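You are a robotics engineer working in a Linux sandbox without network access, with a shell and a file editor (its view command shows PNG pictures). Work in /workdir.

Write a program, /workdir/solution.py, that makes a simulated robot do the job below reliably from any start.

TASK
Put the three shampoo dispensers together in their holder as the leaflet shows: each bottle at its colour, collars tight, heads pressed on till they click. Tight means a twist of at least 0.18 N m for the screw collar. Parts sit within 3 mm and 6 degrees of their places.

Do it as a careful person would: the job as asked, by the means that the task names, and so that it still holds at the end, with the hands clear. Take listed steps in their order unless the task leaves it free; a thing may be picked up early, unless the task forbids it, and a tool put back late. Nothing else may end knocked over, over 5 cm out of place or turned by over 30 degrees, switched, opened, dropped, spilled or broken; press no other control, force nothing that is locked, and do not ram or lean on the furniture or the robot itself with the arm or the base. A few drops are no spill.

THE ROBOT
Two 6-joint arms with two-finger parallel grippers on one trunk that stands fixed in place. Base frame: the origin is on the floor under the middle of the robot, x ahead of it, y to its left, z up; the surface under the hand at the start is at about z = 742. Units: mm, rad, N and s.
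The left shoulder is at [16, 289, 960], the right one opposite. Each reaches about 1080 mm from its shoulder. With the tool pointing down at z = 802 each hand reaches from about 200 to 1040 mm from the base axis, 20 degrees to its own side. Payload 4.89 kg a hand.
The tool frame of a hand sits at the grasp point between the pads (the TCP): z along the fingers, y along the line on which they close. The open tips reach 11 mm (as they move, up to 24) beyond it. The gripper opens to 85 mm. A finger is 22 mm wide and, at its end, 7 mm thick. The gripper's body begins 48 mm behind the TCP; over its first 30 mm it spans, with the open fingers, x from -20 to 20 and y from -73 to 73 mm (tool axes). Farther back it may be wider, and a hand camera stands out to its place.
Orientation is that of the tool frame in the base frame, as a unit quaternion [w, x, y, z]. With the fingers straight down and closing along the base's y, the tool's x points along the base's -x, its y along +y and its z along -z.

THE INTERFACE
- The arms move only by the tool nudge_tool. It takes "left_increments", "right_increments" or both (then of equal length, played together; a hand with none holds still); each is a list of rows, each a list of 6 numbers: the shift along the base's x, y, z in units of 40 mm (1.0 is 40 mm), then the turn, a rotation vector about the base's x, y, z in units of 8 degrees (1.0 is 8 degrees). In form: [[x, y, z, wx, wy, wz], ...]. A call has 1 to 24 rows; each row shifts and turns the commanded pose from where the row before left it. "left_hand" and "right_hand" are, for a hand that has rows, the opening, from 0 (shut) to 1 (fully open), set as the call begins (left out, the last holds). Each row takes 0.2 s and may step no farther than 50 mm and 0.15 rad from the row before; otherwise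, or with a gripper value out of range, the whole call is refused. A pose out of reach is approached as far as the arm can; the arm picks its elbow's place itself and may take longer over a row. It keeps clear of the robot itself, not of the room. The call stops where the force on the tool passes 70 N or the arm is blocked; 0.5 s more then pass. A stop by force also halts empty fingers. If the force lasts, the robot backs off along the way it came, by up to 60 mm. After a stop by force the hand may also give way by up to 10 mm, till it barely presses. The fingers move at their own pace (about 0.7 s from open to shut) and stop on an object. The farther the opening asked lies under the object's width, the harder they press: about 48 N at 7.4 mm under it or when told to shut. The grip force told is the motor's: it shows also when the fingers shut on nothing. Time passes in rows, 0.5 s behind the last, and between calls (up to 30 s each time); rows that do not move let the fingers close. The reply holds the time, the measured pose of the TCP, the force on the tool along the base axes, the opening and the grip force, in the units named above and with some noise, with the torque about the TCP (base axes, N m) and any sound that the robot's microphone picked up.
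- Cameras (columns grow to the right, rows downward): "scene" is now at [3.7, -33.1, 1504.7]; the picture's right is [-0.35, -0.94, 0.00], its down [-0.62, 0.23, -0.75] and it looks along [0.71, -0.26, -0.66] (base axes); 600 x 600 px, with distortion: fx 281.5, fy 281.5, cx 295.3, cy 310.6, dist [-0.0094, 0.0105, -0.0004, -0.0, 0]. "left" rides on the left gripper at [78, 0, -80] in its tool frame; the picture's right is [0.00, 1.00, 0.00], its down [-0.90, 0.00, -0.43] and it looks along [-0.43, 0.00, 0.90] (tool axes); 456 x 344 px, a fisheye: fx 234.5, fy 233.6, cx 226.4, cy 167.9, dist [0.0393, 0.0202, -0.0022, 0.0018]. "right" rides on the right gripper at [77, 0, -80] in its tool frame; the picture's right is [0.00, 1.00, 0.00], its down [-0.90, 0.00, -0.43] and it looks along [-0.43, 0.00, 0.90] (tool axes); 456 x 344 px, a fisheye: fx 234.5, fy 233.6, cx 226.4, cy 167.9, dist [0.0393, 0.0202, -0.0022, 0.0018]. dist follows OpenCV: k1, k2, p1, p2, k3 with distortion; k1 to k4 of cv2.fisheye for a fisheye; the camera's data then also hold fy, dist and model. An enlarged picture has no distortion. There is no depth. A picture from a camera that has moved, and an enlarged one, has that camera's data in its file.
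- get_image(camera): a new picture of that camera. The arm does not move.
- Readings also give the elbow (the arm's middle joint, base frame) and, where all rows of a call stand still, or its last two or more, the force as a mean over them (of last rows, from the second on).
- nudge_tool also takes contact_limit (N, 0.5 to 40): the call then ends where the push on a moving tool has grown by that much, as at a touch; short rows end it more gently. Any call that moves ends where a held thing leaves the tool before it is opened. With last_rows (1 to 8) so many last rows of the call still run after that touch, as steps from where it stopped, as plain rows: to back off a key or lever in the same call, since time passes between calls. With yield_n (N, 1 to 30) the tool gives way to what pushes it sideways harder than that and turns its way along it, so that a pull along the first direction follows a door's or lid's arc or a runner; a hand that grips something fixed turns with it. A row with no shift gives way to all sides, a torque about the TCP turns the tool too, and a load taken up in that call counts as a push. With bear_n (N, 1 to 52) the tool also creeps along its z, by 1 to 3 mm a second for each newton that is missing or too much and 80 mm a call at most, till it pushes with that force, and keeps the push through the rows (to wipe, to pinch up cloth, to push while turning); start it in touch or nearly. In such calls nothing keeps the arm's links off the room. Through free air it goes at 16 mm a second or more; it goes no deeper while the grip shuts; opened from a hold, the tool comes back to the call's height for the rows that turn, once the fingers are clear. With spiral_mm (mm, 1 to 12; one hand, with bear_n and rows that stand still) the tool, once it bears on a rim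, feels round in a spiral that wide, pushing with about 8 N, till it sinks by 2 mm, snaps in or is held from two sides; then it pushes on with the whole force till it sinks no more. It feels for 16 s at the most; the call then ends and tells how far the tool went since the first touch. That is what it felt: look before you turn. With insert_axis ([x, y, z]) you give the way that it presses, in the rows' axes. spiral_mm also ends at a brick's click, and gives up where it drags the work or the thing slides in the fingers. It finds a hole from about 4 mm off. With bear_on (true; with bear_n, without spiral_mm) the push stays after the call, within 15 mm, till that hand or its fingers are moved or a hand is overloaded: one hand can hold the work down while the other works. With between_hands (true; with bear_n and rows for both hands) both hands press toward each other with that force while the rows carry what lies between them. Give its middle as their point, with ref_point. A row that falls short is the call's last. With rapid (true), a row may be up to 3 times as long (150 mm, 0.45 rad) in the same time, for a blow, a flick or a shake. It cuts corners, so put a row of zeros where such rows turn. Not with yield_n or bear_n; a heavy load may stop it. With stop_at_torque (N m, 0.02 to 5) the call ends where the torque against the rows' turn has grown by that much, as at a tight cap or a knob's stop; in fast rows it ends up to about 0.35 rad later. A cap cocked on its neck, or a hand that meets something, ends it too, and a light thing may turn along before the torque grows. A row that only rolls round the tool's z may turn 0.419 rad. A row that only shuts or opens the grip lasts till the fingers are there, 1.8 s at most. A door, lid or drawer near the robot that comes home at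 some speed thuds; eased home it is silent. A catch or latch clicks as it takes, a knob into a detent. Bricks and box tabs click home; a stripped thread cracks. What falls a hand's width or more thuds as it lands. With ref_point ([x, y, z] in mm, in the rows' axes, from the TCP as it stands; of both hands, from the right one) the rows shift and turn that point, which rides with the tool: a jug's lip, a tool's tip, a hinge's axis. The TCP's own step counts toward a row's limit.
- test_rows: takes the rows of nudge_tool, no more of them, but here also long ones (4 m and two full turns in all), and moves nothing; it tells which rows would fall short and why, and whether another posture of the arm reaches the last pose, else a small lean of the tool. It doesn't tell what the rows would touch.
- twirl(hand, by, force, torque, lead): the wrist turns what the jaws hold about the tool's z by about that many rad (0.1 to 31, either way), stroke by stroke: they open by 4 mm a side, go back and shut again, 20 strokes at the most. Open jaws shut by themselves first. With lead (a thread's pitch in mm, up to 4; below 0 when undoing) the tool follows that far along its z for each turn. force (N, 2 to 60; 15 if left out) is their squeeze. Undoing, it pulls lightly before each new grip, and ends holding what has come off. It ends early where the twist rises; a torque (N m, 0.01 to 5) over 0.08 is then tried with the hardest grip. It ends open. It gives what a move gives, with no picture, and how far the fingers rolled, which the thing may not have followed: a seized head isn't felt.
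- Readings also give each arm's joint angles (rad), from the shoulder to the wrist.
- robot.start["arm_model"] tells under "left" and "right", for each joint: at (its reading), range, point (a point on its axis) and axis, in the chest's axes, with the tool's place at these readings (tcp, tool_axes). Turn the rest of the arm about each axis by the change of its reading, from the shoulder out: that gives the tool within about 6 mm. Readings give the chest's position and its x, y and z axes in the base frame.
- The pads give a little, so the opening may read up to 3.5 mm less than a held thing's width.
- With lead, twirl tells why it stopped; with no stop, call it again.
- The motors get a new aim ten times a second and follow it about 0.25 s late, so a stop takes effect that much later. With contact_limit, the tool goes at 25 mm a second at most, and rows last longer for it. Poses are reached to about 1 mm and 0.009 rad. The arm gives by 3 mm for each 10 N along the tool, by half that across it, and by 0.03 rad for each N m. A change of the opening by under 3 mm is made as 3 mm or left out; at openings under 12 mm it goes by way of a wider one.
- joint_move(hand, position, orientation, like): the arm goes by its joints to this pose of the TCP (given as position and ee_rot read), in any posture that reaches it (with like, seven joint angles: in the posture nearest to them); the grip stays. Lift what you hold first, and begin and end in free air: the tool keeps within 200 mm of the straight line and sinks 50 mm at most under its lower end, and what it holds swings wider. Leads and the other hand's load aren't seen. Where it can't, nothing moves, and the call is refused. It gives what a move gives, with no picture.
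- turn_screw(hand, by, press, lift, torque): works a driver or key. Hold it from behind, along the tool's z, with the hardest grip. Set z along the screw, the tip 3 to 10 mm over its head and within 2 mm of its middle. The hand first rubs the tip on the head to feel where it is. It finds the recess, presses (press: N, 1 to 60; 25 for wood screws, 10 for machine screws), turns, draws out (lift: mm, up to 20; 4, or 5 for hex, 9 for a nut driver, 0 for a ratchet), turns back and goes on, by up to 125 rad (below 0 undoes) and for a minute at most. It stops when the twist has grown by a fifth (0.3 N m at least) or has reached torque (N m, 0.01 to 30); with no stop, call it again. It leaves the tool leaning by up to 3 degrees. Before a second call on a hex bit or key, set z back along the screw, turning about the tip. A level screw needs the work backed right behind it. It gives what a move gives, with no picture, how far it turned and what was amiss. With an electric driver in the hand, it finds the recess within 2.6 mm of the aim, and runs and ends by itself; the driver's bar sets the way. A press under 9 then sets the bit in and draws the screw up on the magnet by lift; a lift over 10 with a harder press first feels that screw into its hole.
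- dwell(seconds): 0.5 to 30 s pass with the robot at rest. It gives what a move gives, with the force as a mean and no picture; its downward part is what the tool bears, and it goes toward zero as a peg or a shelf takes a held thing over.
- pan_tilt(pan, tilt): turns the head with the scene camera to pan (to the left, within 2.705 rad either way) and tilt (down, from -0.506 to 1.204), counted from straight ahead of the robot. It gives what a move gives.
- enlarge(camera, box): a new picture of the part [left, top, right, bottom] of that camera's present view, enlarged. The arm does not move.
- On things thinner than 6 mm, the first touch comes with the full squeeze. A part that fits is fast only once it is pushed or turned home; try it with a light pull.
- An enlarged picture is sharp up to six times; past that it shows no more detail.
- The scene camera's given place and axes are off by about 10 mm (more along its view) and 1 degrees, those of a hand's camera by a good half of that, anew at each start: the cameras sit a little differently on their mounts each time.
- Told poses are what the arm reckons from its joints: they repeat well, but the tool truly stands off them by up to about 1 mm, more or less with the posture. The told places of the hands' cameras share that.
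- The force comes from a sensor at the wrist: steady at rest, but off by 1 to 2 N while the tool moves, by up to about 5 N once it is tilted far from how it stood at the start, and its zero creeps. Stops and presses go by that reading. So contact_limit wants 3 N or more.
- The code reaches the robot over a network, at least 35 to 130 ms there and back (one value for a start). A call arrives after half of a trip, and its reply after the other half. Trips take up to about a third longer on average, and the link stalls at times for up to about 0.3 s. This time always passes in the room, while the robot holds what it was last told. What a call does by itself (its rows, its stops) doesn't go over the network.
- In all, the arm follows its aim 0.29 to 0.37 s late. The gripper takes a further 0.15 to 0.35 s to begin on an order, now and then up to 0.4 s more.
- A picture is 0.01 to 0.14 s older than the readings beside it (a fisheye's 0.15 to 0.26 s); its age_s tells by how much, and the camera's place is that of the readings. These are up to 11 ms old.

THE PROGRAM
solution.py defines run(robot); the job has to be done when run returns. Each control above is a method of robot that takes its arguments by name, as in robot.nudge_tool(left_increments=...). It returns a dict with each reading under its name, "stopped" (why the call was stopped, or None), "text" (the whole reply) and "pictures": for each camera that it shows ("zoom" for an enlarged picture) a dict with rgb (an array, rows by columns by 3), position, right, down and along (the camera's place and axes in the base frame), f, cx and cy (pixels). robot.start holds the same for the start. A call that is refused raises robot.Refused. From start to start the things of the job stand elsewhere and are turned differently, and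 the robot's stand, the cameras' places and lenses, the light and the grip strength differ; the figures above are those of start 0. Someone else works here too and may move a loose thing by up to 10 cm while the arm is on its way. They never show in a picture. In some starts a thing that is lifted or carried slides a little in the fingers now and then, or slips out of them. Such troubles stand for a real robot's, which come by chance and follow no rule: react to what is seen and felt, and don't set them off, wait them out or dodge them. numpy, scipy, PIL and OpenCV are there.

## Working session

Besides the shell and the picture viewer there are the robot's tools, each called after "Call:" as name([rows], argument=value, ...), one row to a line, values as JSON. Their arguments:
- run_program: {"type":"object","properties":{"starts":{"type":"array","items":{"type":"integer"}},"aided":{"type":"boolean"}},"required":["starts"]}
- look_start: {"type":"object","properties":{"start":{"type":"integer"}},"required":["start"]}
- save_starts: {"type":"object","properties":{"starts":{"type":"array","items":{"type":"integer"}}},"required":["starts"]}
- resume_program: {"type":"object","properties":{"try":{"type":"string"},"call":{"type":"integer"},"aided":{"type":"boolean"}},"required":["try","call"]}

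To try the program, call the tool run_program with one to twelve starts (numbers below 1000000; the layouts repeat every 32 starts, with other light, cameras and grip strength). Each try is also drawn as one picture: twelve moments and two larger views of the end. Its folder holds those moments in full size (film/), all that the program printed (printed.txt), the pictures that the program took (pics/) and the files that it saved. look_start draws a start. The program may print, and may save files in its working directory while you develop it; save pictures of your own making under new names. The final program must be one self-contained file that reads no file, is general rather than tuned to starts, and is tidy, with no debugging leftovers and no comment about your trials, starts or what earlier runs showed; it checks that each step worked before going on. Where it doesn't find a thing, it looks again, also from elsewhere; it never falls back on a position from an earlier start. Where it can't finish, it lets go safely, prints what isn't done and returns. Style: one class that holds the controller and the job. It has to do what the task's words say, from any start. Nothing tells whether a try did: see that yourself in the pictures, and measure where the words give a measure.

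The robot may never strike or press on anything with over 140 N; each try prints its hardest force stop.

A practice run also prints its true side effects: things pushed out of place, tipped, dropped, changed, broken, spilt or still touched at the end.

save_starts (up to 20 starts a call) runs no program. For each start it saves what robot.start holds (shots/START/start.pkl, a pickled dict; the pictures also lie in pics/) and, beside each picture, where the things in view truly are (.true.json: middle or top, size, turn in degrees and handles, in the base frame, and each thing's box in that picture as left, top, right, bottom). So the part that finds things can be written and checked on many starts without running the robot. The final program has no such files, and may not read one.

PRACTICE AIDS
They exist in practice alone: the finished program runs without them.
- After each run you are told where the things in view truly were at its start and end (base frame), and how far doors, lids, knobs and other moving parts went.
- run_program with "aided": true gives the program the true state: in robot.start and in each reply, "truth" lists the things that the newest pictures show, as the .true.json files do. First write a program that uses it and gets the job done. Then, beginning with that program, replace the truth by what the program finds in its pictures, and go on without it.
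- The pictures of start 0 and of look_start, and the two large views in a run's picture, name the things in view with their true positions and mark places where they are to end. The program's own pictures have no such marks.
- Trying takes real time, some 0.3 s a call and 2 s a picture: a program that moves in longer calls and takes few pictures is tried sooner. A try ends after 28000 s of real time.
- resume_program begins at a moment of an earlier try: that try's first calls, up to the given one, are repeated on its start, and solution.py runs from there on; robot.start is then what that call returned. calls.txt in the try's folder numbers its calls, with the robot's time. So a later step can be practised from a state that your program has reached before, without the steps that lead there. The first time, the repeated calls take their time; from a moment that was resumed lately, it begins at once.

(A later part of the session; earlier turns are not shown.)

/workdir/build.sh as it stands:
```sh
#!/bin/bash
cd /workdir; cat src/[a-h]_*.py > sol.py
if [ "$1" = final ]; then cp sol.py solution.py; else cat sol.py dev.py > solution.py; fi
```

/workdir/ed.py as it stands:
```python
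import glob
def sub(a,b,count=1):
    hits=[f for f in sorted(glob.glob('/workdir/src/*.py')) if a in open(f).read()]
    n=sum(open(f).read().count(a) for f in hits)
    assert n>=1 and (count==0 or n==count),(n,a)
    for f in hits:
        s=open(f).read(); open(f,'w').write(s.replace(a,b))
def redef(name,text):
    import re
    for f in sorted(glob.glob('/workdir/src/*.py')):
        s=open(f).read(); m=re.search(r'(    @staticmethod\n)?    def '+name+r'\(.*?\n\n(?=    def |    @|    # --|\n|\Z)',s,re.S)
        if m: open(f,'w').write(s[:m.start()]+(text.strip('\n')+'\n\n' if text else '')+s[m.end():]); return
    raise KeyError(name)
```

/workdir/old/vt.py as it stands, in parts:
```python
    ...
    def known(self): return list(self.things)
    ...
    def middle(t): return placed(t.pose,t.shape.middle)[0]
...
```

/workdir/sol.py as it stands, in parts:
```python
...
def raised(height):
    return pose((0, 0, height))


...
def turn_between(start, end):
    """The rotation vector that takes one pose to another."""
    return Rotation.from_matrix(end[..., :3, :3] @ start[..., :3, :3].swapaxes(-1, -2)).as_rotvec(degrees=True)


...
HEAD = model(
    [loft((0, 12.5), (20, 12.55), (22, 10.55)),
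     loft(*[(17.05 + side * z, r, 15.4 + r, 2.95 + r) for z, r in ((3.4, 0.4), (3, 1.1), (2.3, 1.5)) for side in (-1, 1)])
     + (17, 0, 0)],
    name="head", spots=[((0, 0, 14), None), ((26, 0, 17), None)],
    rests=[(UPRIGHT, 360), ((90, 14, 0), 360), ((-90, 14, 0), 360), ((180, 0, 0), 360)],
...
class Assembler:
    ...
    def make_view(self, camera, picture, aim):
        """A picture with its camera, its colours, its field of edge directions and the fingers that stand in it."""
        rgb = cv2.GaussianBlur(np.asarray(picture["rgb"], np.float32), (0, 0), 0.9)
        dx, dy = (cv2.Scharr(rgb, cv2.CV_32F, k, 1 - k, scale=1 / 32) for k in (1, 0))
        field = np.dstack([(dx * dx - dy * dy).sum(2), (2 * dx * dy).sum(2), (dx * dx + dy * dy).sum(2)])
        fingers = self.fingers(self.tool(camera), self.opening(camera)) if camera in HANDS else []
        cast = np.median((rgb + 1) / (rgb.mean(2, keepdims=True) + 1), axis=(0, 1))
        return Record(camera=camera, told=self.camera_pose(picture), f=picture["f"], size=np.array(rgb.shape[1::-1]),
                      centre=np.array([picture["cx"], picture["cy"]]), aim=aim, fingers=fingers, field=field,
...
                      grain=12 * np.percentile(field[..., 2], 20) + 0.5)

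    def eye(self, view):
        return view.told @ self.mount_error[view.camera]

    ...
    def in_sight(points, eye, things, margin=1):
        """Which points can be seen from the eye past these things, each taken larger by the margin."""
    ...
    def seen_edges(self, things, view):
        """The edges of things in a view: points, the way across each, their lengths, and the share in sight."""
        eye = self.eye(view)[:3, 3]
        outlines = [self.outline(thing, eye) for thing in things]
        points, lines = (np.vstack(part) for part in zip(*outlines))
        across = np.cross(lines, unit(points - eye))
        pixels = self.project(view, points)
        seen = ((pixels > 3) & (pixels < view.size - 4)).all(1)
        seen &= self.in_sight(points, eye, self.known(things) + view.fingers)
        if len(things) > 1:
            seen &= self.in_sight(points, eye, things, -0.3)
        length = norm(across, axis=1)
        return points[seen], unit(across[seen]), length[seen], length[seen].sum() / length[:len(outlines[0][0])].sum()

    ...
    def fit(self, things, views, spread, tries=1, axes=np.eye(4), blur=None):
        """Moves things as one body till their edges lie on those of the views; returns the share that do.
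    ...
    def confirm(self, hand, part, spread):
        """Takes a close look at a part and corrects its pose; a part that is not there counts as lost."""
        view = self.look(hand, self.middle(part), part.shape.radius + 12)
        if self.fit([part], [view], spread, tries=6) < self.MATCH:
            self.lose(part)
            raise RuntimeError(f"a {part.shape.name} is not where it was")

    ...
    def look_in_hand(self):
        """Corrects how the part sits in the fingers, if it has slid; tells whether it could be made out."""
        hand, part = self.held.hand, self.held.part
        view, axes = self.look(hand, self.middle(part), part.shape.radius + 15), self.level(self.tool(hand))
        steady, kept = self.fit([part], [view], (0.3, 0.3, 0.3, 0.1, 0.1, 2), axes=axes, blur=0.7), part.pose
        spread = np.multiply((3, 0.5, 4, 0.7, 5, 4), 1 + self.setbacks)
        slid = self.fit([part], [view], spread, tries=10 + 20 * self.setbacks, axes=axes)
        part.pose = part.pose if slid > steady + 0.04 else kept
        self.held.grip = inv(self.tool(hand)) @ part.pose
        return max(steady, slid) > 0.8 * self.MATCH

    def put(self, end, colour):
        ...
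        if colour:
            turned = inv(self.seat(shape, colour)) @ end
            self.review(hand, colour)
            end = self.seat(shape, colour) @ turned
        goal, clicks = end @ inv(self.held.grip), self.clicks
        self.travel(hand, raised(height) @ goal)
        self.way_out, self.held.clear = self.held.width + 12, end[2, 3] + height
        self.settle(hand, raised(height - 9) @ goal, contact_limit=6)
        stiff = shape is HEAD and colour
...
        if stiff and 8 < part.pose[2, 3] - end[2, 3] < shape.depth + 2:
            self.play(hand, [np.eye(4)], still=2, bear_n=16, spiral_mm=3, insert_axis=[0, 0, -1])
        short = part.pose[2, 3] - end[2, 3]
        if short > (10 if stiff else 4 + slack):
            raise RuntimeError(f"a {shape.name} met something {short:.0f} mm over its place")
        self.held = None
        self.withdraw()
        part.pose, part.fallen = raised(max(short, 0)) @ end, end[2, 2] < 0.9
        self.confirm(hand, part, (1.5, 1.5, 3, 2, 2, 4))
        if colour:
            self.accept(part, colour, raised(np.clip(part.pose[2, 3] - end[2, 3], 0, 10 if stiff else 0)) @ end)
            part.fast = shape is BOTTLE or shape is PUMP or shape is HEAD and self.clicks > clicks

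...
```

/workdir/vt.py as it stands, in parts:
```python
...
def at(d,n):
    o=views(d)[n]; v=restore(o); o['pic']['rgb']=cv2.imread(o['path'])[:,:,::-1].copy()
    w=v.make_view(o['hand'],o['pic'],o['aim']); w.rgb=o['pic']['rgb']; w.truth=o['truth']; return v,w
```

View /workdir/v/m.png

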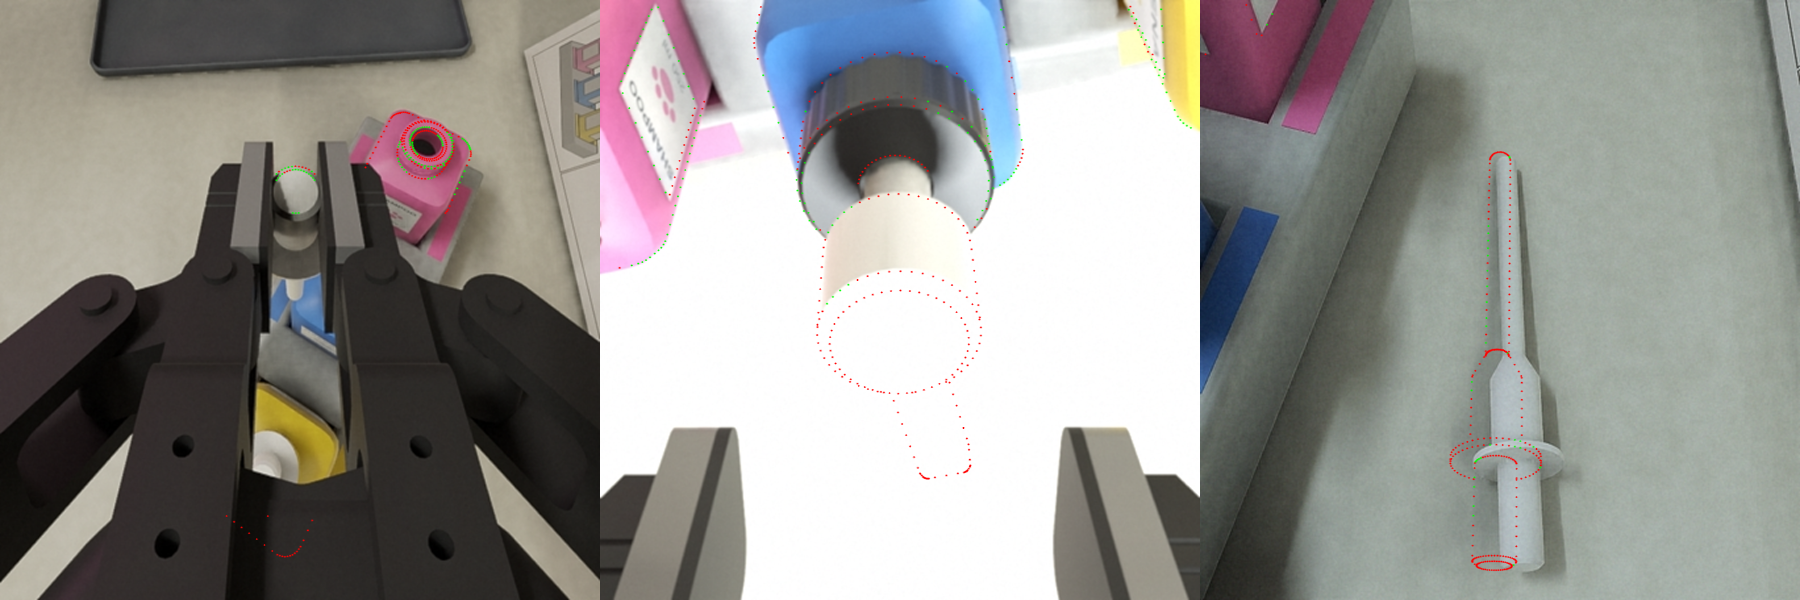

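```bash
cd /workdir && export OMP_NUM_THREADS=1 OPENBLAS_NUM_THREADS=1 && python - <<'E'
from ed import *
sub('''                      hsv=cv2.cvtColor(cv2.blur(rgb / cast, (3, 3)), cv2.COLOR_RGB2HSV),
''','''                      hsv=cv2.cvtColor(cv2.blur(rgb / cast, (3, 3)), cv2.COLOR_RGB2HSV),
                      glare=cv2.erode(rgb.min(2), np.ones((5, 5))) > 245,
''')
sub('''        seen &= self.in_sight(points, eye, self.known(things) + view.fingers)
''','''        seen[seen] = ~view.glare[tuple(pixels[seen, ::-1].astype(int).T)]
        seen &= self.in_sight(points, eye, self.known(things) + view.fingers)
''')
sub("return max(steady, slid) > 0.8 * self.MATCH","return max(steady, slid) > min(0.4, 2 * self.seen_edges([part], view)[3])")
sub("if short > (10 if stiff else 4 + slack):","if short > 10 + slack:")
sub("part.pose, part.fallen = raised(max(short, 0)) @ end, end[2, 2] < 0.9","part.pose, part.fallen = raised(max(short, 0) * stiff) @ end, end[2, 2] < 0.9")
sub("stiff = shape is HEAD and colour\n","stiff = shape is HEAD and bool(colour)\n")
sub("0, 10 if stiff else 0)","0, 10 * stiff)")
sub("self.confirm(hand, part, (1.5, 1.5, 3, 2, 2, 4))","self.confirm(hand, part, (1.5, 1.5, 3, 2, 2, 4) if colour else (4, 4, 2, 2, 2, 5))")
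E
./build.sh; python - <<'E'
from vt import *
for n in (465,524):
    v,w=at('runs/024_start74',n); p=min([p for p in v.parts if p.shape is HEAD],key=lambda p:norm(v.middle(p)-w.aim)); m=v.middle(p)
    print(w.rgb[330,20],v.fit([p],[w],(1.5,1.5,3,2,2,4),tries=6),v.seen_edges([p],w)[3],v.middle(p)-m,turn_between(np.eye(4),p.pose))
E
grep -h "slipped" runs/0*/log.txt | sort | uniq | head -20; for s in 33 36 37; do grep -B4 -m1 slipped runs/020_start$s/log.txt | cut -c1-200| tail -2; done; grep -B1 -m1 slipped runs/022_start48/log.txt | cut -c1-300
```

```text
[255 254 255] 0.8953100895312611 0.30577709880457604 [ 1.03  0.15 -2.15] [0.21 0.31 5.32]
[252 252 242] 0.8709701173813134 0.46030020526994275 [ 1.7   0.1  -2.42] [0.49 1.04 5.19]
  53   109    !! TROUBLE a bottle slipped out of the fingers
  55   123    !! TROUBLE a bottle slipped out of the fingers
  70   155    !! TROUBLE a bottle slipped out of the fingers
  88   190    !! TROUBLE a bottle slipped out of the fingers
  55   123    ~ r 7 [ 0.  0. 72.  0.  0.  0.]  p [1032.  -112.9  932.1] F [-1.2 -1.4 -1.7] T [0.16, -0.3, 0.08] w 19.5 g 0.0 !! stopped in row 6 (right hand): the held thing left the tool
  55   123    !! TROUBLE a bottle slipped out of the fingers
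  70   155    ~ r 7 [ 0.  0. 72.  0.  0.  0.]  p [ 769.1 -544.6  897.1] F [-0.1 -0.6  0.7] T [0.08, -0.02, -0.02] w 42.4 g 0.3 !! stopped in row 5 (right hand): the held thing left the tool
  70   155    !! TROUBLE a bottle slipped out of the fingers
  53   109    ~ l 7 [ 0.  0. 72.  0.  0.  0.]  p [917.8 289.1 894.8] F [-0.2  0.1 -0.1] T [0.0, -0.03, -0.01] w 39.2 g 0.0 !! stopped in row 5 (left hand): the held thing left the tool
  53   109    !! TROUBLE a bottle slipped out of the fingers
  88   190    ~ l 7 [ 0.  0. 72.  0.  0.  0.]  p [888.6 285.3 913.2] F [ 0.4 -0.2 -0.4] T [0.03, 0.06, -0.01] w 41.6 g 0.0 !! stopped in row 6 (left hand): the held thing left the tool
  88   190    !! TROUBLE a bottle slipped out of the fingers
```

```bash
cd /workdir && export OMP_NUM_THREADS=1 OPENBLAS_NUM_THREADS=1 && python - <<'E'
from ed import *
sub('''                      glare=cv2.erode(rgb.min(2), np.ones((5, 5))) > 245,
''','')
sub('''        seen[seen] = ~view.glare[tuple(pixels[seen, ::-1].astype(int).T)]
''','')
E
W=160 ./lg 22 41 404 510 '~\|holder\|>' | awk '{print $1,$4,$5,$7,$(NF-11),$(NF-10),$(NF-2),$NF}' | tr '\n' ';'; echo; W=170 ./lg 22 41 411 432 'fit\|>' | cut -c1-130
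```

```text
407 head 1 0.80 171.4 tilt -98.0 0;407 head 1 0.83 171.6 tilt -98.0 0;408 bottle 3 0.69 79.2 tilt -101.0 0;414 head 1 0.79 175.3 tilt -95.0 2;416 bottle 4 0.62 80.4 tilt -100.0 0;416 head 1 0.79 175.3 tilt -95.0 2;433 head 1 0.81 175.2 tilt -95.0 1;435 head 1 0.89 167.3 tilt -103.0 0;441 head 1 0.84 171.5 tilt -98.0 0;441 head 1 0.87 171.8 tilt -98.0 0;442 bottle 3 0.74 79.4 tilt -101.0 0;448 head 1 0.89 171.9 tilt -98.0 0;450 bottle 4 0.80 79.5 tilt -100.0 0;450 head 1 0.85 172.1 tilt -98.0 0;466 head 1 0.86 172.1 tilt -98.0 1;468 head 1 0.92 167.4 tilt -103.0 0;474 head 1 0.80 171.3 tilt -99.0 0;474 head 1 0.82 171.2 tilt -99.0 0;475 bottle 3 0.61 79.5 tilt -101.0 0;481 head 1 0.78 171.6 tilt -98.0 0;483 bottle 4 0.73 79.7 tilt -100.0 0;483 head 1 0.81 169.5 tilt -98.0 0;502 head 1 0.77 170.5 tilt -98.0 1;504 bottle 4 0.71 79.7 tilt -100.0 0;504 head 1 0.81 172.0 tilt -98.0 1;507 bottle 4 0.69 80.6 tilt -99.0 0;507 head 1 0.78 175.3 tilt -95.0 1;509 bottle 4 0.66 80.9 tilt -99.0 0;509 head 1 0.76 171.9 tilt -98.0 1;
 411 754 ~ r 10 [0 0 -18.5 0 0 0] contact_limit=15 p [879.2 -6.4 938.7] F [-1.8 -2.2 11] T [-0.01, -0.17, 0.02] w 24.4 g 34.2 
 412 756 ~ r 1 [0 0 0 0 0 0] _hand=37 p [879.3 -6.4 938.9] F [-1.2 -0.1 0.8] T [-0.01, -0.15, -0.02] w 36.8 g 0.1 
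 413 758 ~ r 6 [-13 -1.9 58.5 0 0 0] p [865.4 -8.1 990.2] F [-0.9 -0.2 0.5] T [-0.03, -0.18, -0.02] w 36.8 g 0.0 
 415 760 ~ r 6 [7.8 -2.1 24 -0.2 0.1 22.6] _hand=0 p [872.9 -10.6 1014.8] F [-1.2 -0.1 0.2] T [-0.02, -0.21, -0.04] w 0.0 g 35.2 
 417 764 ~ r 4 [10.9 5.8 -54.9 -0.2 0.2 -0.1] contact_limit=8 p [884 -4.4 959.6] F [-1.4 -0.3 0.7] T [0.02, -0.21, -0.04] w 0.0 g 
 418 765 ~ r 1 [-0.2 -0.2 -2 0 0 0] p [883.8 -4.4 957.4] F [-0.9 -0.2 0.5] T [0.0, -0.13, -0.03] w 0.0 g 35.6 
 419 766 ~ r 1 [-0.1 -0.2 -2 0 0 0] p [883.9 -5.6 955.9] F [-0.9 -0.1 0.9] T [-0.01, -0.13, -0.03] w 0.0 g 35.2 
 420 767 ~ r 1 [-0.1 0.4 -2 0 0 0] p [884 -5.1 955.8] F [-1.2 -0.7 5.2] T [-0.09, -0.14, -0.06] w 0.0 g 34.1 
 421 768 ~ r 1 [0.1 0.2 -2 0 0 0] p [884.1 -4.6 955.9] F [-1.3 -1.4 6.9] T [-0.08, -0.15, -0.01] w 0.0 g 34.1 
 422 769 ~ r 1 [0.1 -0.1 -2 0 0 0] p [884.1 -5 955.7] F [-1.3 -1.3 9.8] T [-0.05, -0.1, -0.02] w 0.0 g 33.5 
 423 770 ~ r 1 [0 0.1 -2 0 0 0] p [883.8 -4.8 955.4] F [-1.6 -1.6 13.3] T [-0.15, -0.09, -0.04] w 0.0 g 33.9 
 424 770 ~ r 1 [0.2 0 -2 0 0 0] p [883.2 -5.6 954.7] F [-2.9 -1.8 15.5] T [-0.11, -0.06, -0.04] w 0.0 g 34.2 
 425 771 ~ r 1 [0.5 0.4 -2 0 0 0] p [883.6 -5.4 954.5] F [-3.8 -2.3 18.6] T [-0.15, 0.06, -0.04] w 0.0 g 34.2 
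 426 772 ~ r 1 [0.3 0.3 -2 0 0 0] p [884.3 -4.5 954.6] F [-3.4 -2.9 20.8] T [-0.2, 0.0, -0.02] w 0.0 g 33.6 
 427 773 ~ r 1 [-0.1 -0.1 -2 0 0 0] p [883.4 -4.4 953.9] F [-3.9 -3.1 23.3] T [-0.23, 0.0, -0.03] w 0.0 g 33.8 
 428 774 ~ r 1 [0.3 -0.2 -2 0 0 0] p [883.8 -4.5 953.4] F [-1.8 -2.2 23] T [-0.19, -0.05, -0.05] w 0.0 g 33.4 
 429 775 ~ r 1 [0.1 -0.1 -2 0 0 0] p [884.6 -4.9 949.2] F [-2.6 -1.2 22.3] T [-0.12, -0.11, -0.03] w 0.0 g 33.6 !! heard: snap
 430 776 ~ r 5 [0 0 24 0 0 0] p [884.6 -3.8 959.5] F [-1 -0.2 -0.1] T [0.0, -0.19, -0.05] w 0.0 g 35.7 
 431 777 ~ r 1 [0 0 0 0 0 0] _hand=0 p [884.6 -3.8 959.5] F [-0.9 -0.1 0.2] T [-0.04, -0.17, -0.06] w 0.0 g 35.7 
 432 779 ~ r 7 [-10.5 -6.3 58.7 0 0 0] p [874.6 -10.5 1018] F [-1.1 -0.1 0.5] T [0.02, -0.16, -0.03] w 0.0 g 35.1 awk: cmd. line:1: (FILENAME=- FNR=30) fatal: attempt to access field -5
```

```bash
cd /workdir && cat build.sh && wc -l src/*.py dev.py && cat src/f_job.py
```

```text
#!/bin/bash
cd /workdir; cat src/[a-h]_*.py > sol.py
if [ "$1" = final ]; then cp sol.py solution.py; else cat sol.py dev.py > solution.py; fi
  112 src/a_head.py
   61 src/b_shapes.py
  297 src/c_arm.py
  193 src/d_vision.py
  133 src/e_find.py
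  442 src/f_job.py
   66 dev.py
 1304 total
    def lose(self, part, fallen=False):
        part.last_seen, part.pose, part.stack, part.fast = self.middle(part), None, None, False
        part.fallen |= fallen

    def hunt(self, part):
        """Looks for a lost part, first where it was last seen and then farther off; a second view has to bear it out."""
        places = [tray.pose[:3, 3] for tray in self.trays] * 2
        if part.last_seen is not None:
            places = [part.last_seen, *part.last_seen + grid(200, 200)]
        for centre in places:
            for view in self.views(self.ground(centre) + (0, 0, 50), 130 + part.shape.radius, 2):
                if self.at_seat(part, view) or self.detect(part, [view], 130) and any(
                        self.fit([part], [closer], (3, 3, 2, 2, 2, 5), tries=4) > self.MATCH
                        for closer in self.views(self.middle(part), part.shape.radius + 20, 2)):
                    part.fallen = part.pose[2, 2] < 0.99
                    return
                part.pose = None
            part.fallen = True
        raise RuntimeError(f"a {part.shape.name} is not to be seen")

    def at_seat(self, part, view):
        """Whether a lost part shows at one of the seats that wait for it."""
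        for colour, seat in self.seats(part).items():
            part.pose = seat
            if self.fit([part], [view], part.shape.play, tries=6) > self.MATCH + 0.1:
                part.stack, part.fallen, part.fast = colour, False, part.shape is BOTTLE or part.shape is PUMP
                return True
        part.pose = None
        return False

    def confirm(self, hand, part, spread):
        """Takes a close look at a part and corrects its pose; a part that is not there counts as lost."""
        view = self.look(hand, self.middle(part), part.shape.radius + 12)
        if self.fit([part], [view], spread, tries=6) < self.MATCH:
            self.lose(part)
            raise RuntimeError(f"a {part.shape.name} is not where it was")

    def dispenser_shows(self, colour, view):
        """Whether a view shows the holder and one dispenser in it as they should be; corrects their poses."""
        stack = self.stacked(colour)
        if self.fit([self.holder, *self.stacked()], [view], (3, 3, 0.5, 0, 0, 1.5), tries=3) < self.MATCH:
            return False
        return (not stack or self.fit(stack, [view], (1, 1, 0.1, 0, 0, 2), blur=0.8) > self.MATCH
                or self.fit(stack[-1:], [view], stack[-1].shape.play, tries=6) > self.MATCH)

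    def review(self, hand, colour):
        """Takes a close look at a dispenser or its pocket before or while working on it."""
        height, reach = (130, 90) if self.stacked(colour) else (40, 130)
        view = self.look(hand, placed(self.holder.pose, (POCKETS[colour], 0, height))[0], reach)
        if not self.dispenser_shows(colour, view):
            self.seek(self.holder, self.holder.pose[:3, 3], 120, looks=3)
            if self.stacked(colour):
                self.inspect(colour)
            raise RuntimeError(f"the {colour} dispenser's place did not look as expected")
        return view

    def inspect(self, colour):
        """Looks a dispenser over from above; its top part counts as lost if no view shows it there."""
        top = self.stacked(colour)[-1]
        if not any(self.dispenser_shows(colour, view) and self.fit([top], [view], top.shape.play, tries=6) > self.MATCH
                   for view in self.views(self.middle(top), 90, 4)):
            self.lose(top)

    # ---------------------------------------------------------------- choosing how to take a part

    def seat(self, shape, colour):
        """Where a part of this shape is to be set into a dispenser, with a spout to the holder's front."""
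        below = [self.holder.pose @ pose((POCKETS[colour], 0, 0))] + [part.pose for part in self.stacked(colour)]
        base = below[0 if shape is BOTTLE else 1 if shape is PUMP else 2]
        return self.level(self.holder.pose, placed(base, (0, 0, shape.seat))[0]) @ spun(-90)

    def seats(self, part):
        """The seats that wait for a part, by colour."""
        rank = [shape is part.shape for shape in ORDER].index(True)
        return {colour: self.seat(part.shape, colour) for colour in HUES
                if len(self.stacked(colour)) == rank and (rank or part.colour == colour)}

    def grasps(self, shape):
        """Tool poses that grip a shape, in its own frame, by kind and heading; each kind's width; their costs."""
        tools, widths, costs = [], [], []
        for (rank, (low, high, width, headings)), lean in product(enumerate(shape.bands), np.r_[LEANS, LEANS + 180, -90, 90]):
            sin, cos = np.sin(np.radians(lean)), np.cos(np.radians(lean))
            tips = (11 * sin, 0, low + 11 * abs(sin) if cos > 0 else high - 11 * abs(sin))
            tools.append([spun(a) @ pose(tips) @ attitude(0, lean) @ raised(-self.tip(width)) for a in HEADINGS])
            widths.append(width)
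            costs.append(np.where(np.isin(HEADINGS, headings or HEADINGS), rank + 2 * abs(sin), np.inf))
        return np.array(tools), np.array(widths), np.array(costs)

    def off_ground(self, tools, width):
        """Tool poses raised as far as the finger tips need to clear the ground."""
        tools = tools.reshape(-1, 4, 4).copy()
        lowest = placed(tools, block((-11, 11), [0], [self.tip(width)]))[..., 2].min(1)
        tools[:, 2, 3] += np.clip(self.ground(tools[0, :3, 3])[2] + 2.5 - lowest, 0, 7)
        return tools

    def lift(self, shape, at):
        """How far straight over a pose a part is free: more for a pump in a bottle, less for a part on top of one."""
        in_holder = self.distance(np.r_[at[:2, 3], self.table + 20][None], [self.holder])[0] < -15 and at[2, 2] > 0.9
        return shape.depth + self.HOVER if in_holder else self.LIFT

    def screened(self, hand, tools, point):
        """A cost for the tool poses from which things nearby hide a point from the hand's camera."""
        screens = [thing for thing in self.known() if self.distance(point[None], [thing])[0] > 12]
        return 2 * ~self.in_sight((tools @ self.mount[hand])[:, :3, 3], point, screens, margin=8)

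    def holds(self, part, at):
        """What it costs to take or to leave a part at a pose, by hand, kind of grasp and heading."""
        grasps, widths, costs = self.grasps(part.shape)
        lift = 0 if part.stack and part.shape is COLLAR else self.lift(part.shape, at)
        table = np.full((len(HANDS), *costs.shape), np.inf)
        for (k, hand), width in product(enumerate(HANDS), set(widths)):
            level = np.isfinite(costs) & (widths == width)[:, None] & (abs((at @ grasps)[..., 2, 1]) < 0.27)
            if level.any():
                tools = self.off_ground(at @ grasps[level], width)
                tips = placed(tools, (0, 0, self.tip(width))).mean((0, 1))
                table[k, level] = costs[level] + 6 * abs(tools[:, 2, 1])
                table[k, level] += self.strain(hand, raised(lift) @ tools, width, [part])
                for back in (0, self.STAND_OFF / 2, self.STAND_OFF):
                    way = tools @ raised(-back)
                    table[k, level] += (self.strain(hand, way, width + 14, [part]) + self.screened(hand, way, tips)) / 2
        return self.varied(table)

    def link(self, shape, source, target):
        """The cheapest way of one hand from one (pose, holds) of a shape to another, or to one that looks the same."""
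        period = shape.rests[0][1]
        turns = range(0, len(HEADINGS), period // 15 or 1)
        ends = np.array([target[0] @ spun(HEADINGS[k]) for k in turns])
        costs = np.stack([source[1] + np.roll(target[1], -k, axis=2) for k in turns], -1)
        costs += norm(turn_between(source[0], ends), axis=1) / (30 if period == 90 else 400)
        *hold, turn = np.unravel_index(costs.argmin(), costs.shape)
        return Record(cost=costs.min(), hold=tuple(hold), end=ends[turn])

    def stand_in(self, source, target):
        """A pump in a bottle that can go on to the target and make room for the one at the source, and its way."""
        for pump in [part for part in self.stacked() if part.shape is PUMP and self.stacked(part.stack)[-1] is part]:
            stop = pump.pose, self.holds(pump, pump.pose)
            way = self.link(PUMP, stop, target)
            if np.isfinite(way.cost + self.link(PUMP, source, stop).cost):
                return pump, way
        return None

    def stopover(self, part, source, target):
        """A way to a free spot between the trays, from where the other hand or another grasp can take a part on."""
        shape, best, least = part.shape, None, np.inf
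        spots = placed(self.leaflet.pose, block(range(-360, 361, 40), range(-400, -159, 40), [20]))
        room = shape.radius + 15 if part.fallen else 50
        spots = spots[np.minimum(*(self.distance(spots - (0, 0, z), self.known([part])) for z in (0, 10))) > room]
        ways = sum(norm(spots - end[0][:3, 3], axis=1) ** 2 for end in (source, target)) ** 0.5
        spots = spots[np.argsort(self.varied(ways / 200 + self.chance.random(len(spots)) / 2))[:5 if part.fallen else 10]]
        for spot, (rest, period) in product(spots, self.rests(shape)[shape is PUMP:2 if part.fallen or shape is PUMP else 1]):
            for yaw in range(0, period or 1, 45):
                at = pose(self.ground(spot), (0, 0, yaw)) @ rest
                stop = at, self.holds(part, at)
                way = self.link(shape, source, stop)
                cost = way.cost + min(self.link(shape, stop, target).cost, 60 - 20 * at[2, 2])
                if cost < least:
                    best, least = way, cost
        if best is None:
            raise RuntimeError(f"no hand can take a {shape.name} from where it is")
        return best

    # ---------------------------------------------------------------- the steps of the job

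    def check_hold(self):
        if self.held and self.opening(self.held.hand) < self.held.width - 5:
            part, self.held = self.held.part, None
            self.lose(part, fallen=True)
            raise RuntimeError(f"a {part.shape.name} slipped out of the fingers")

    def install(self, shape):
        """Takes the next part of a shape to its dispenser, or part of the way there."""
        loose = [self.held.part] if self.held else [part for part in self.parts if part.shape is shape and not part.stack]
        sources = [(part.pose, self.held.holds if self.held else self.holds(part, part.pose)) for part in loose]
        seats = {colour: at for part in loose for colour, at in self.seats(part).items()}
        targets = {colour: (at, self.holds(loose[0], at)) for colour, at in seats.items()}
        ways = {(k, colour): self.link(shape, sources[k], targets[colour]) for k, part in enumerate(loose) for colour in self.seats(part)}
        pairings = [list(enumerate(order)) for order in permutations(seats, len(loose)) if set(enumerate(order)) <= set(ways)]
        pairs = min(pairings, key=lambda pairs: sum(min(ways[pair].cost, 30) for pair in pairs))
        k, colour = max(pairs, key=lambda pair: (np.isfinite(ways[pair].cost), targets[pair[1]][1].min()))
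        part, way = loose[k], ways[k, colour]
        if np.isinf(way.cost) and shape is PUMP and not self.held:
            part, way = self.stand_in(sources[k], targets[colour]) or (part, way)
        if np.isinf(way.cost) or self.held and self.setbacks > 3:
            way, colour = self.stopover(part, sources[k], targets[colour]), None
        if not self.held:
            self.pick(part, way.hold)
        self.put(way.end, colour)

    def pick(self, part, hold):
        """Grips a part in the given way (hand, kind of grasp, heading) and lifts it."""
        grasps, widths, costs = self.grasps(part.shape)
        hand, grasp, width = list(HANDS)[hold[0]], grasps[hold[1:]], widths[hold[1]]
        self.travel(hand, part.pose @ grasp @ raised(-self.STAND_OFF), width + 14)
        spread = (3, 3, 2, 4, 4, 5) if part.fallen else (3, 3, 0.5, 0.2, 0.2, 5)
        self.confirm(hand, part, spread)
        goal = self.off_ground(part.pose @ grasp, width)[0]
        self.way_out = width + 14
        self.line(hand, goal @ raised(-50))
        self.settle(hand, goal, contact_limit=8)
        self.confirm(hand, part, np.divide(spread, 3))
        self.grip(hand, width - 8)
        if not width - 4.5 < self.opening(hand) < width + 2:
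            raise RuntimeError(f"the fingers did not close properly on a {part.shape.name}")
        grip, part.stack, part.fast = inv(self.tool(hand)) @ part.pose, None, False
        holds = np.full((len(HANDS), *costs.shape), np.inf)
        holds[hold] = 0
        self.held = Record(hand=hand, part=part, width=width, holds=holds, clear=part.pose[2, 3] + self.lift(part.shape, part.pose),
                           grip=pose((0, -placed(grip, (0, 0, grasp[2, 3]))[0, 1], 0)) @ grip)
        self.withdraw()

    def outlook(self, over, colour):
        """A tool pose near the given one from which a dispenser or its pocket shows past the part in the hand."""
        hand, below = self.held.hand, self.stacked(colour)[-2:] or [self.holder]
        shifts = placed(self.level(over, (0, 0, 0)), block((0, -25, -50, -75, 50, 110, 170), (0, -70, 70), (0, 25, 100)))
        tools = np.array([pose(shift) @ over for shift in shifts])
        costs = self.strain(hand, tools, self.held.width, laden=True) + norm(shifts, axis=1) / 80
        for k in np.flatnonzero(np.isfinite(costs)):
            eye = tools[k] @ self.mount[hand]
            screens = [self.new(self.held.part.shape, at=tools[k] @ self.held.grip), *self.fingers(tools[k], self.held.width)]
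            for thing in below:
                points = self.outline(thing, eye[:3, 3])[0]
                seen = self.in_sight(points, eye[:3, 3], screens) & (unit(placed(inv(eye), points))[:, 2] > 0.8)
                costs[k] += 5 * np.mean(~seen) / len(below)
        return tools[self.varied(costs).argmin()]

    def look_in_hand(self):
        """Corrects how the part sits in the fingers, if it has slid; tells whether it could be made out."""
        hand, part = self.held.hand, self.held.part
        view, axes = self.look(hand, self.middle(part), part.shape.radius + 15), self.level(self.tool(hand))
        steady, kept = self.fit([part], [view], (0.3, 0.3, 0.3, 0.1, 0.1, 2), axes=axes, blur=0.7), part.pose
        spread = np.multiply((3, 0.5, 4, 0.7, 5, 4), 1 + self.setbacks)
        slid = self.fit([part], [view], spread, tries=10 + 20 * self.setbacks, axes=axes)
        part.pose = part.pose if slid > steady + 0.04 else kept
        self.held.grip = inv(self.tool(hand)) @ part.pose
        return max(steady, slid) > min(0.4, 2 * self.seen_edges([part], view)[3])

    def put(self, end, colour):
        """Sets the part in the hand down at a pose: into the dispenser of a colour, or without one on the ground."""
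        hand, part, shape = self.held.hand, self.held.part, self.held.part.shape
        height = self.HOVER + (shape.depth if colour else 15)
        over = raised(height) @ end @ inv(self.held.grip)
        self.travel(hand, self.outlook(over, colour) if colour else over)
        slack = 0 if self.look_in_hand() else 15
        if colour and slack:
            raise RuntimeError(f"the {shape.name} cannot be made out in the fingers")
        if colour:
            turned = inv(self.seat(shape, colour)) @ end
            self.review(hand, colour)
            end = self.seat(shape, colour) @ turned
        goal, clicks = end @ inv(self.held.grip), self.clicks
        self.travel(hand, raised(height) @ goal)
        self.way_out, self.held.clear = self.held.width + 12, end[2, 3] + height
        self.settle(hand, raised(height - 9) @ goal, contact_limit=6)
        stiff = shape is HEAD and bool(colour)
        self.shift(hand, (0, 0, end[2, 3] - 1 - slack - part.pose[2, 3]), step=2 if stiff or slack else 10, contact_limit=15 if stiff else 6)
        if stiff and 8 < part.pose[2, 3] - end[2, 3] < shape.depth + 2:
            self.play(hand, [np.eye(4)], still=2, bear_n=16, spiral_mm=3, insert_axis=[0, 0, -1])
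        short = part.pose[2, 3] - end[2, 3]
        if short > 10 + slack:
            raise RuntimeError(f"a {shape.name} met something {short:.0f} mm over its place")
        self.held = None
        self.withdraw()
        part.pose, part.fallen = raised(max(short, 0) * stiff) @ end, end[2, 2] < 0.9
        self.confirm(hand, part, (1.5, 1.5, 3, 2, 2, 4) if colour else (4, 4, 2, 2, 2, 5))
        if colour:
            self.accept(part, colour, raised(np.clip(part.pose[2, 3] - end[2, 3], 0, 10 * stiff)) @ end)
            part.fast = shape is BOTTLE or shape is PUMP or shape is HEAD and self.clicks > clicks

    def accept(self, part, colour, seat):
        """Counts a part as set into a dispenser if it was seen at its seat."""
        if norm(placed(part.pose - seat, part.shape.middle)) > 3.5 or part.pose[2, 2] < np.cos(np.radians(5)):
            raise RuntimeError(f"the {colour} {part.shape.name} does not sit right")
        part.pose, part.stack = self.level(part.pose, seat[:3, 3]), colour

    def twisting(self, collar):
        """The hand and grasp for the longest free stroke on a collar, and how far it may turn back and forward from there."""
        (grasps, widths, _), table, runs = self.grasps(COLLAR), self.holds(collar, collar.pose), []
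        for k, kind in np.argwhere(np.isfinite(table).any(2)):
            entry = table[k, kind].argmin()
            costs = np.roll(self.strain(list(HANDS)[k], collar.pose @ grasps[kind], widths[kind] + 12, [collar]), -entry)
            back, forward = (HEADINGS[np.r_[side > costs.min() + 1.2, True].argmax()] for side in (costs[1:], costs[:0:-1]))
            runs.append((min(back + forward, 360) / (3 + table[k, kind, entry]), k, kind, entry, back, forward))
        _, k, kind, entry, back, forward = max(runs, default=(0,) * 6)
        if back + forward < 30:
            raise RuntimeError(f"no hand can turn the {collar.stack} collar")
        return list(HANDS)[k], grasps[kind, entry], widths[kind], back, forward

    def wind(self, hand, collar, angle, step=7.5, **options):
        """Turns a hand clockwise about a collar's axis, following the thread."""
        start = pose(-collar.pose[:3, 3]) @ self.tool(hand)
        angles = np.linspace(0, -angle, int(abs(angle) / step) + 2)
        return self.play(hand, [pose((0, 0, self.THREAD_PITCH * a / 360), (0, 0, a)) @ start for a in angles], **options)

    def collar_gap(self, hand, collar):
        """How far a collar is seen to stand over its place when screwed home."""
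        view, bottle = self.review(hand, collar.stack), self.stacked(collar.stack)[0]
        self.fit([bottle], [view], (1, 1, 0.1, 0, 0, 2), blur=0.8)
        collar.pose = self.level(collar.pose, np.r_[bottle.pose[:2, 3], collar.pose[2, 3]])
        if self.fit([collar], [view], (0.02, 0.02, 2, 0, 0, 0), tries=4) < self.MATCH:
            self.lose(collar)
            raise RuntimeError("a collar is not on its bottle any more")
        return collar.pose[2, 3] - bottle.pose[2, 3] - self.COLLAR_HOME

    def pull_tight(self, hand, collar, width):
        """Turns a collar on in small steps with a firm grip; tells whether it bears well over the twist asked for."""
        free, twists = self.grip(hand, width + 4)[hand + "_ft_torque"][2], []
        self.grip(hand, width - 8)
        for count in range(12):
            twists.append(self.wind(hand, collar, 2, still=2)[hand + "_ft_torque"][2] - free)
            if twists[-1] > 1.9 * self.TIGHT or count > 3 and twists[-1] < 0.6 * self.TIGHT:
                break
        return max(twists) > 1.45 * self.TIGHT

    def tighten(self, collar):
        """Runs a collar down its thread, stroke by stroke, in a grip so light that it slips at the end; then pulls it tight."""
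        hand, grasp, width, back, forward = self.twisting(collar)
        self.travel(hand, collar.pose @ grasp @ raised(-self.STAND_OFF), width + 12)
        gap = self.collar_gap(hand, collar)
        self.way_out, entry = width + 12, pose(-collar.pose[:3, 3]) @ collar.pose @ grasp
        self.settle(hand, collar.pose @ grasp, contact_limit=8)
        for _ in range(1900 // (back + forward) + 2):
            self.wind(hand, collar, -back, step=18, rapid=True)
            self.settle(hand, pose(collar.pose[:3, 3], (0, 0, back)) @ entry)
            start, stroke = self.tool(hand), back + forward
            last = gap < 0.7 + self.THREAD_PITCH * stroke / 360
            if last:
                stroke = min(stroke - 12, 40 + 360 * max(gap, 0) / self.THREAD_PITCH)
            self.grip(hand, width - 3)
            if gap > 8:
                self.shift(hand, (0, 0, -1))
            if self.wind(hand, collar, stroke, stop_at_torque=0.35)["stopped"] or last:
                collar.fast = self.pull_tight(hand, collar, width)
            self.grip(hand, width + 12)
            turned = (10 - turn_between(start, self.tool(hand))[2]) % 360 - 10
            collar.pose = raised(-min(self.THREAD_PITCH * turned / 360, gap)) @ collar.pose
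            self.wind(hand, collar, back - turned, step=18, rapid=True, still=2)
            gap = self.collar_gap(hand, collar)
            if collar.fast:
                break
        self.withdraw()
        collar.fast &= gap < 1.5
        if not collar.fast:
            raise RuntimeError(f"the {collar.stack} collar is not home and tight")

    def press(self, head):
        """Presses a head down with the shut finger tips till it clicks, keeping its top over the stem."""
        leans, colour = np.repeat(LEANS, len(HEADINGS)), head.stack
        touches = np.array([attitude(heading, lean) @ pose((-9 * np.sign(lean), 0, -self.tip(0)))
                            for lean, heading in product(LEANS, HEADINGS)])
        tools = pose(placed(head.pose, 2 * HEAD.middle)[0]) @ touches
        costs = np.array([self.strain(hand, tools, 0, [head]) + self.strain(hand, tools @ raised(-self.STAND_OFF), 0)
                          + abs(leans) / 8 + self.effort(hand, tools) for hand in HANDS])
        k, best = np.unravel_index(self.varied(costs).argmin(), costs.shape)
        hand, clicks = list(HANDS)[k], self.clicks
        self.travel(hand, tools[best] @ raised(-self.STAND_OFF), 0)
        self.fit([head], [self.review(hand, colour)], HEAD.play, tries=6)
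        top, upright = placed(head.pose, 2 * HEAD.middle)[0], head.pose[:3, 3] + 6 * head.pose[:3, 2]
        self.way_out = 0
        self.settle(hand, pose(top + (0, 0, 4)) @ touches[best], contact_limit=8)
        pushed, force, rest = 0, 0, self.reading[hand + "_contact_force"][2]
        while pushed < 60 and force < (self.PRESS_LIMIT if self.clicks == clicks else self.PRESS_HOME):
            tips = (self.tool(hand) @ inv(touches[best]))[:3, 3]
            miss = ((upright if force > 4 else top) - tips)[:2]
            pushed += 2
            if tips[2] < top[2] - HEAD.depth or self.shift(hand, (*0.5 * miss, -2))["stopped"]:
                break
            force = self.reading[hand + "_contact_force"][2] - rest
        head.pose = raised(min((self.tool(hand) @ inv(touches[best]))[2, 3] + 1 - top[2], 0)) @ head.pose
        self.shift(hand, (0, 0, pushed), step=6)
        self.withdraw()
        self.confirm(hand, head, HEAD.play)
        head.fast = head.pose[2, 3] - self.seat(HEAD, colour)[2, 3] < (1.5 if self.clicks == clicks else 8)
        if not head.fast:
            raise RuntimeError(f"the {colour} head did not click")

    def next_step(self):
        """Does the first thing that is still to do, in the leaflet's order, and at last checks all; False when done."""
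        if self.held:
            self.install(self.held.part.shape)
            return True
        for shape in ORDER:
            parts = [part for part in self.parts if part.shape is shape and not part.fast]
            for part in parts:
                if part.stack or part.pose is None:
                    (self.hunt if part.pose is None else self.tighten if shape is COLLAR else self.press)(part)
                    return True
            if parts:
                self.install(shape)
                return True
        for colour in HUES:
            self.inspect(colour)
        return not all(part.fast for part in self.parts)

    def persist(self, step, *arguments):
        """Does a step, trying it anew, and each time a little differently, when it fails."""
        for self.setbacks in range(8):
            try:
                return step(*arguments)
            except RuntimeError as trouble:
                print(f"Trying again: {trouble}.")
        return step(*arguments)

    def let_go(self):
        """Sets down what is still in the hand, and takes the hands clear."""
        if self.held and self.setbacks < 4:
            here = self.held.part.pose, self.held.holds
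            self.put(self.stopover(self.held.part, here, here).end, None)
        elif self.held:
            self.shift(self.held.hand, (0, 0, self.table - self.held.part.pose[2, 3]), contact_limit=4)
            self.held, self.way_out = None, self.held.width + 12
        self.park()

    def report(self):
        """Prints what is not done."""
        for colour in HUES:
            done = [part for part in self.stacked(colour) if part.fast]
            if len(done) < len(ORDER):
                print(f"Not done on the {colour} dispenser: {', '.join(shape.name for shape in ORDER[len(done):])}.")
            elif norm(turn_between(self.seat(HEAD, colour), done[-1].pose)) > 6:
                print(f"Not done: the {colour} spout does not point to the front.")

    def run(self):
        try:
            self.persist(self.raise_hands)
            self.persist(self.find_bench)
            for hand in sorted(HANDS, key=lambda hand: hand != self.active):
                self.persist(self.calibrate, hand)
            self.persist(self.find_parts)
            for _ in range(50):
                if not self.persist(self.next_step):
                    break
        except RuntimeError as trouble:
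            print(f"Giving up: {trouble}.")
        try:
            self.persist(self.let_go)
        except RuntimeError as trouble:
            print(f"The hands stay where they are: {trouble}.")
        self.report()


def run(robot):
    Assembler(robot).run()
```

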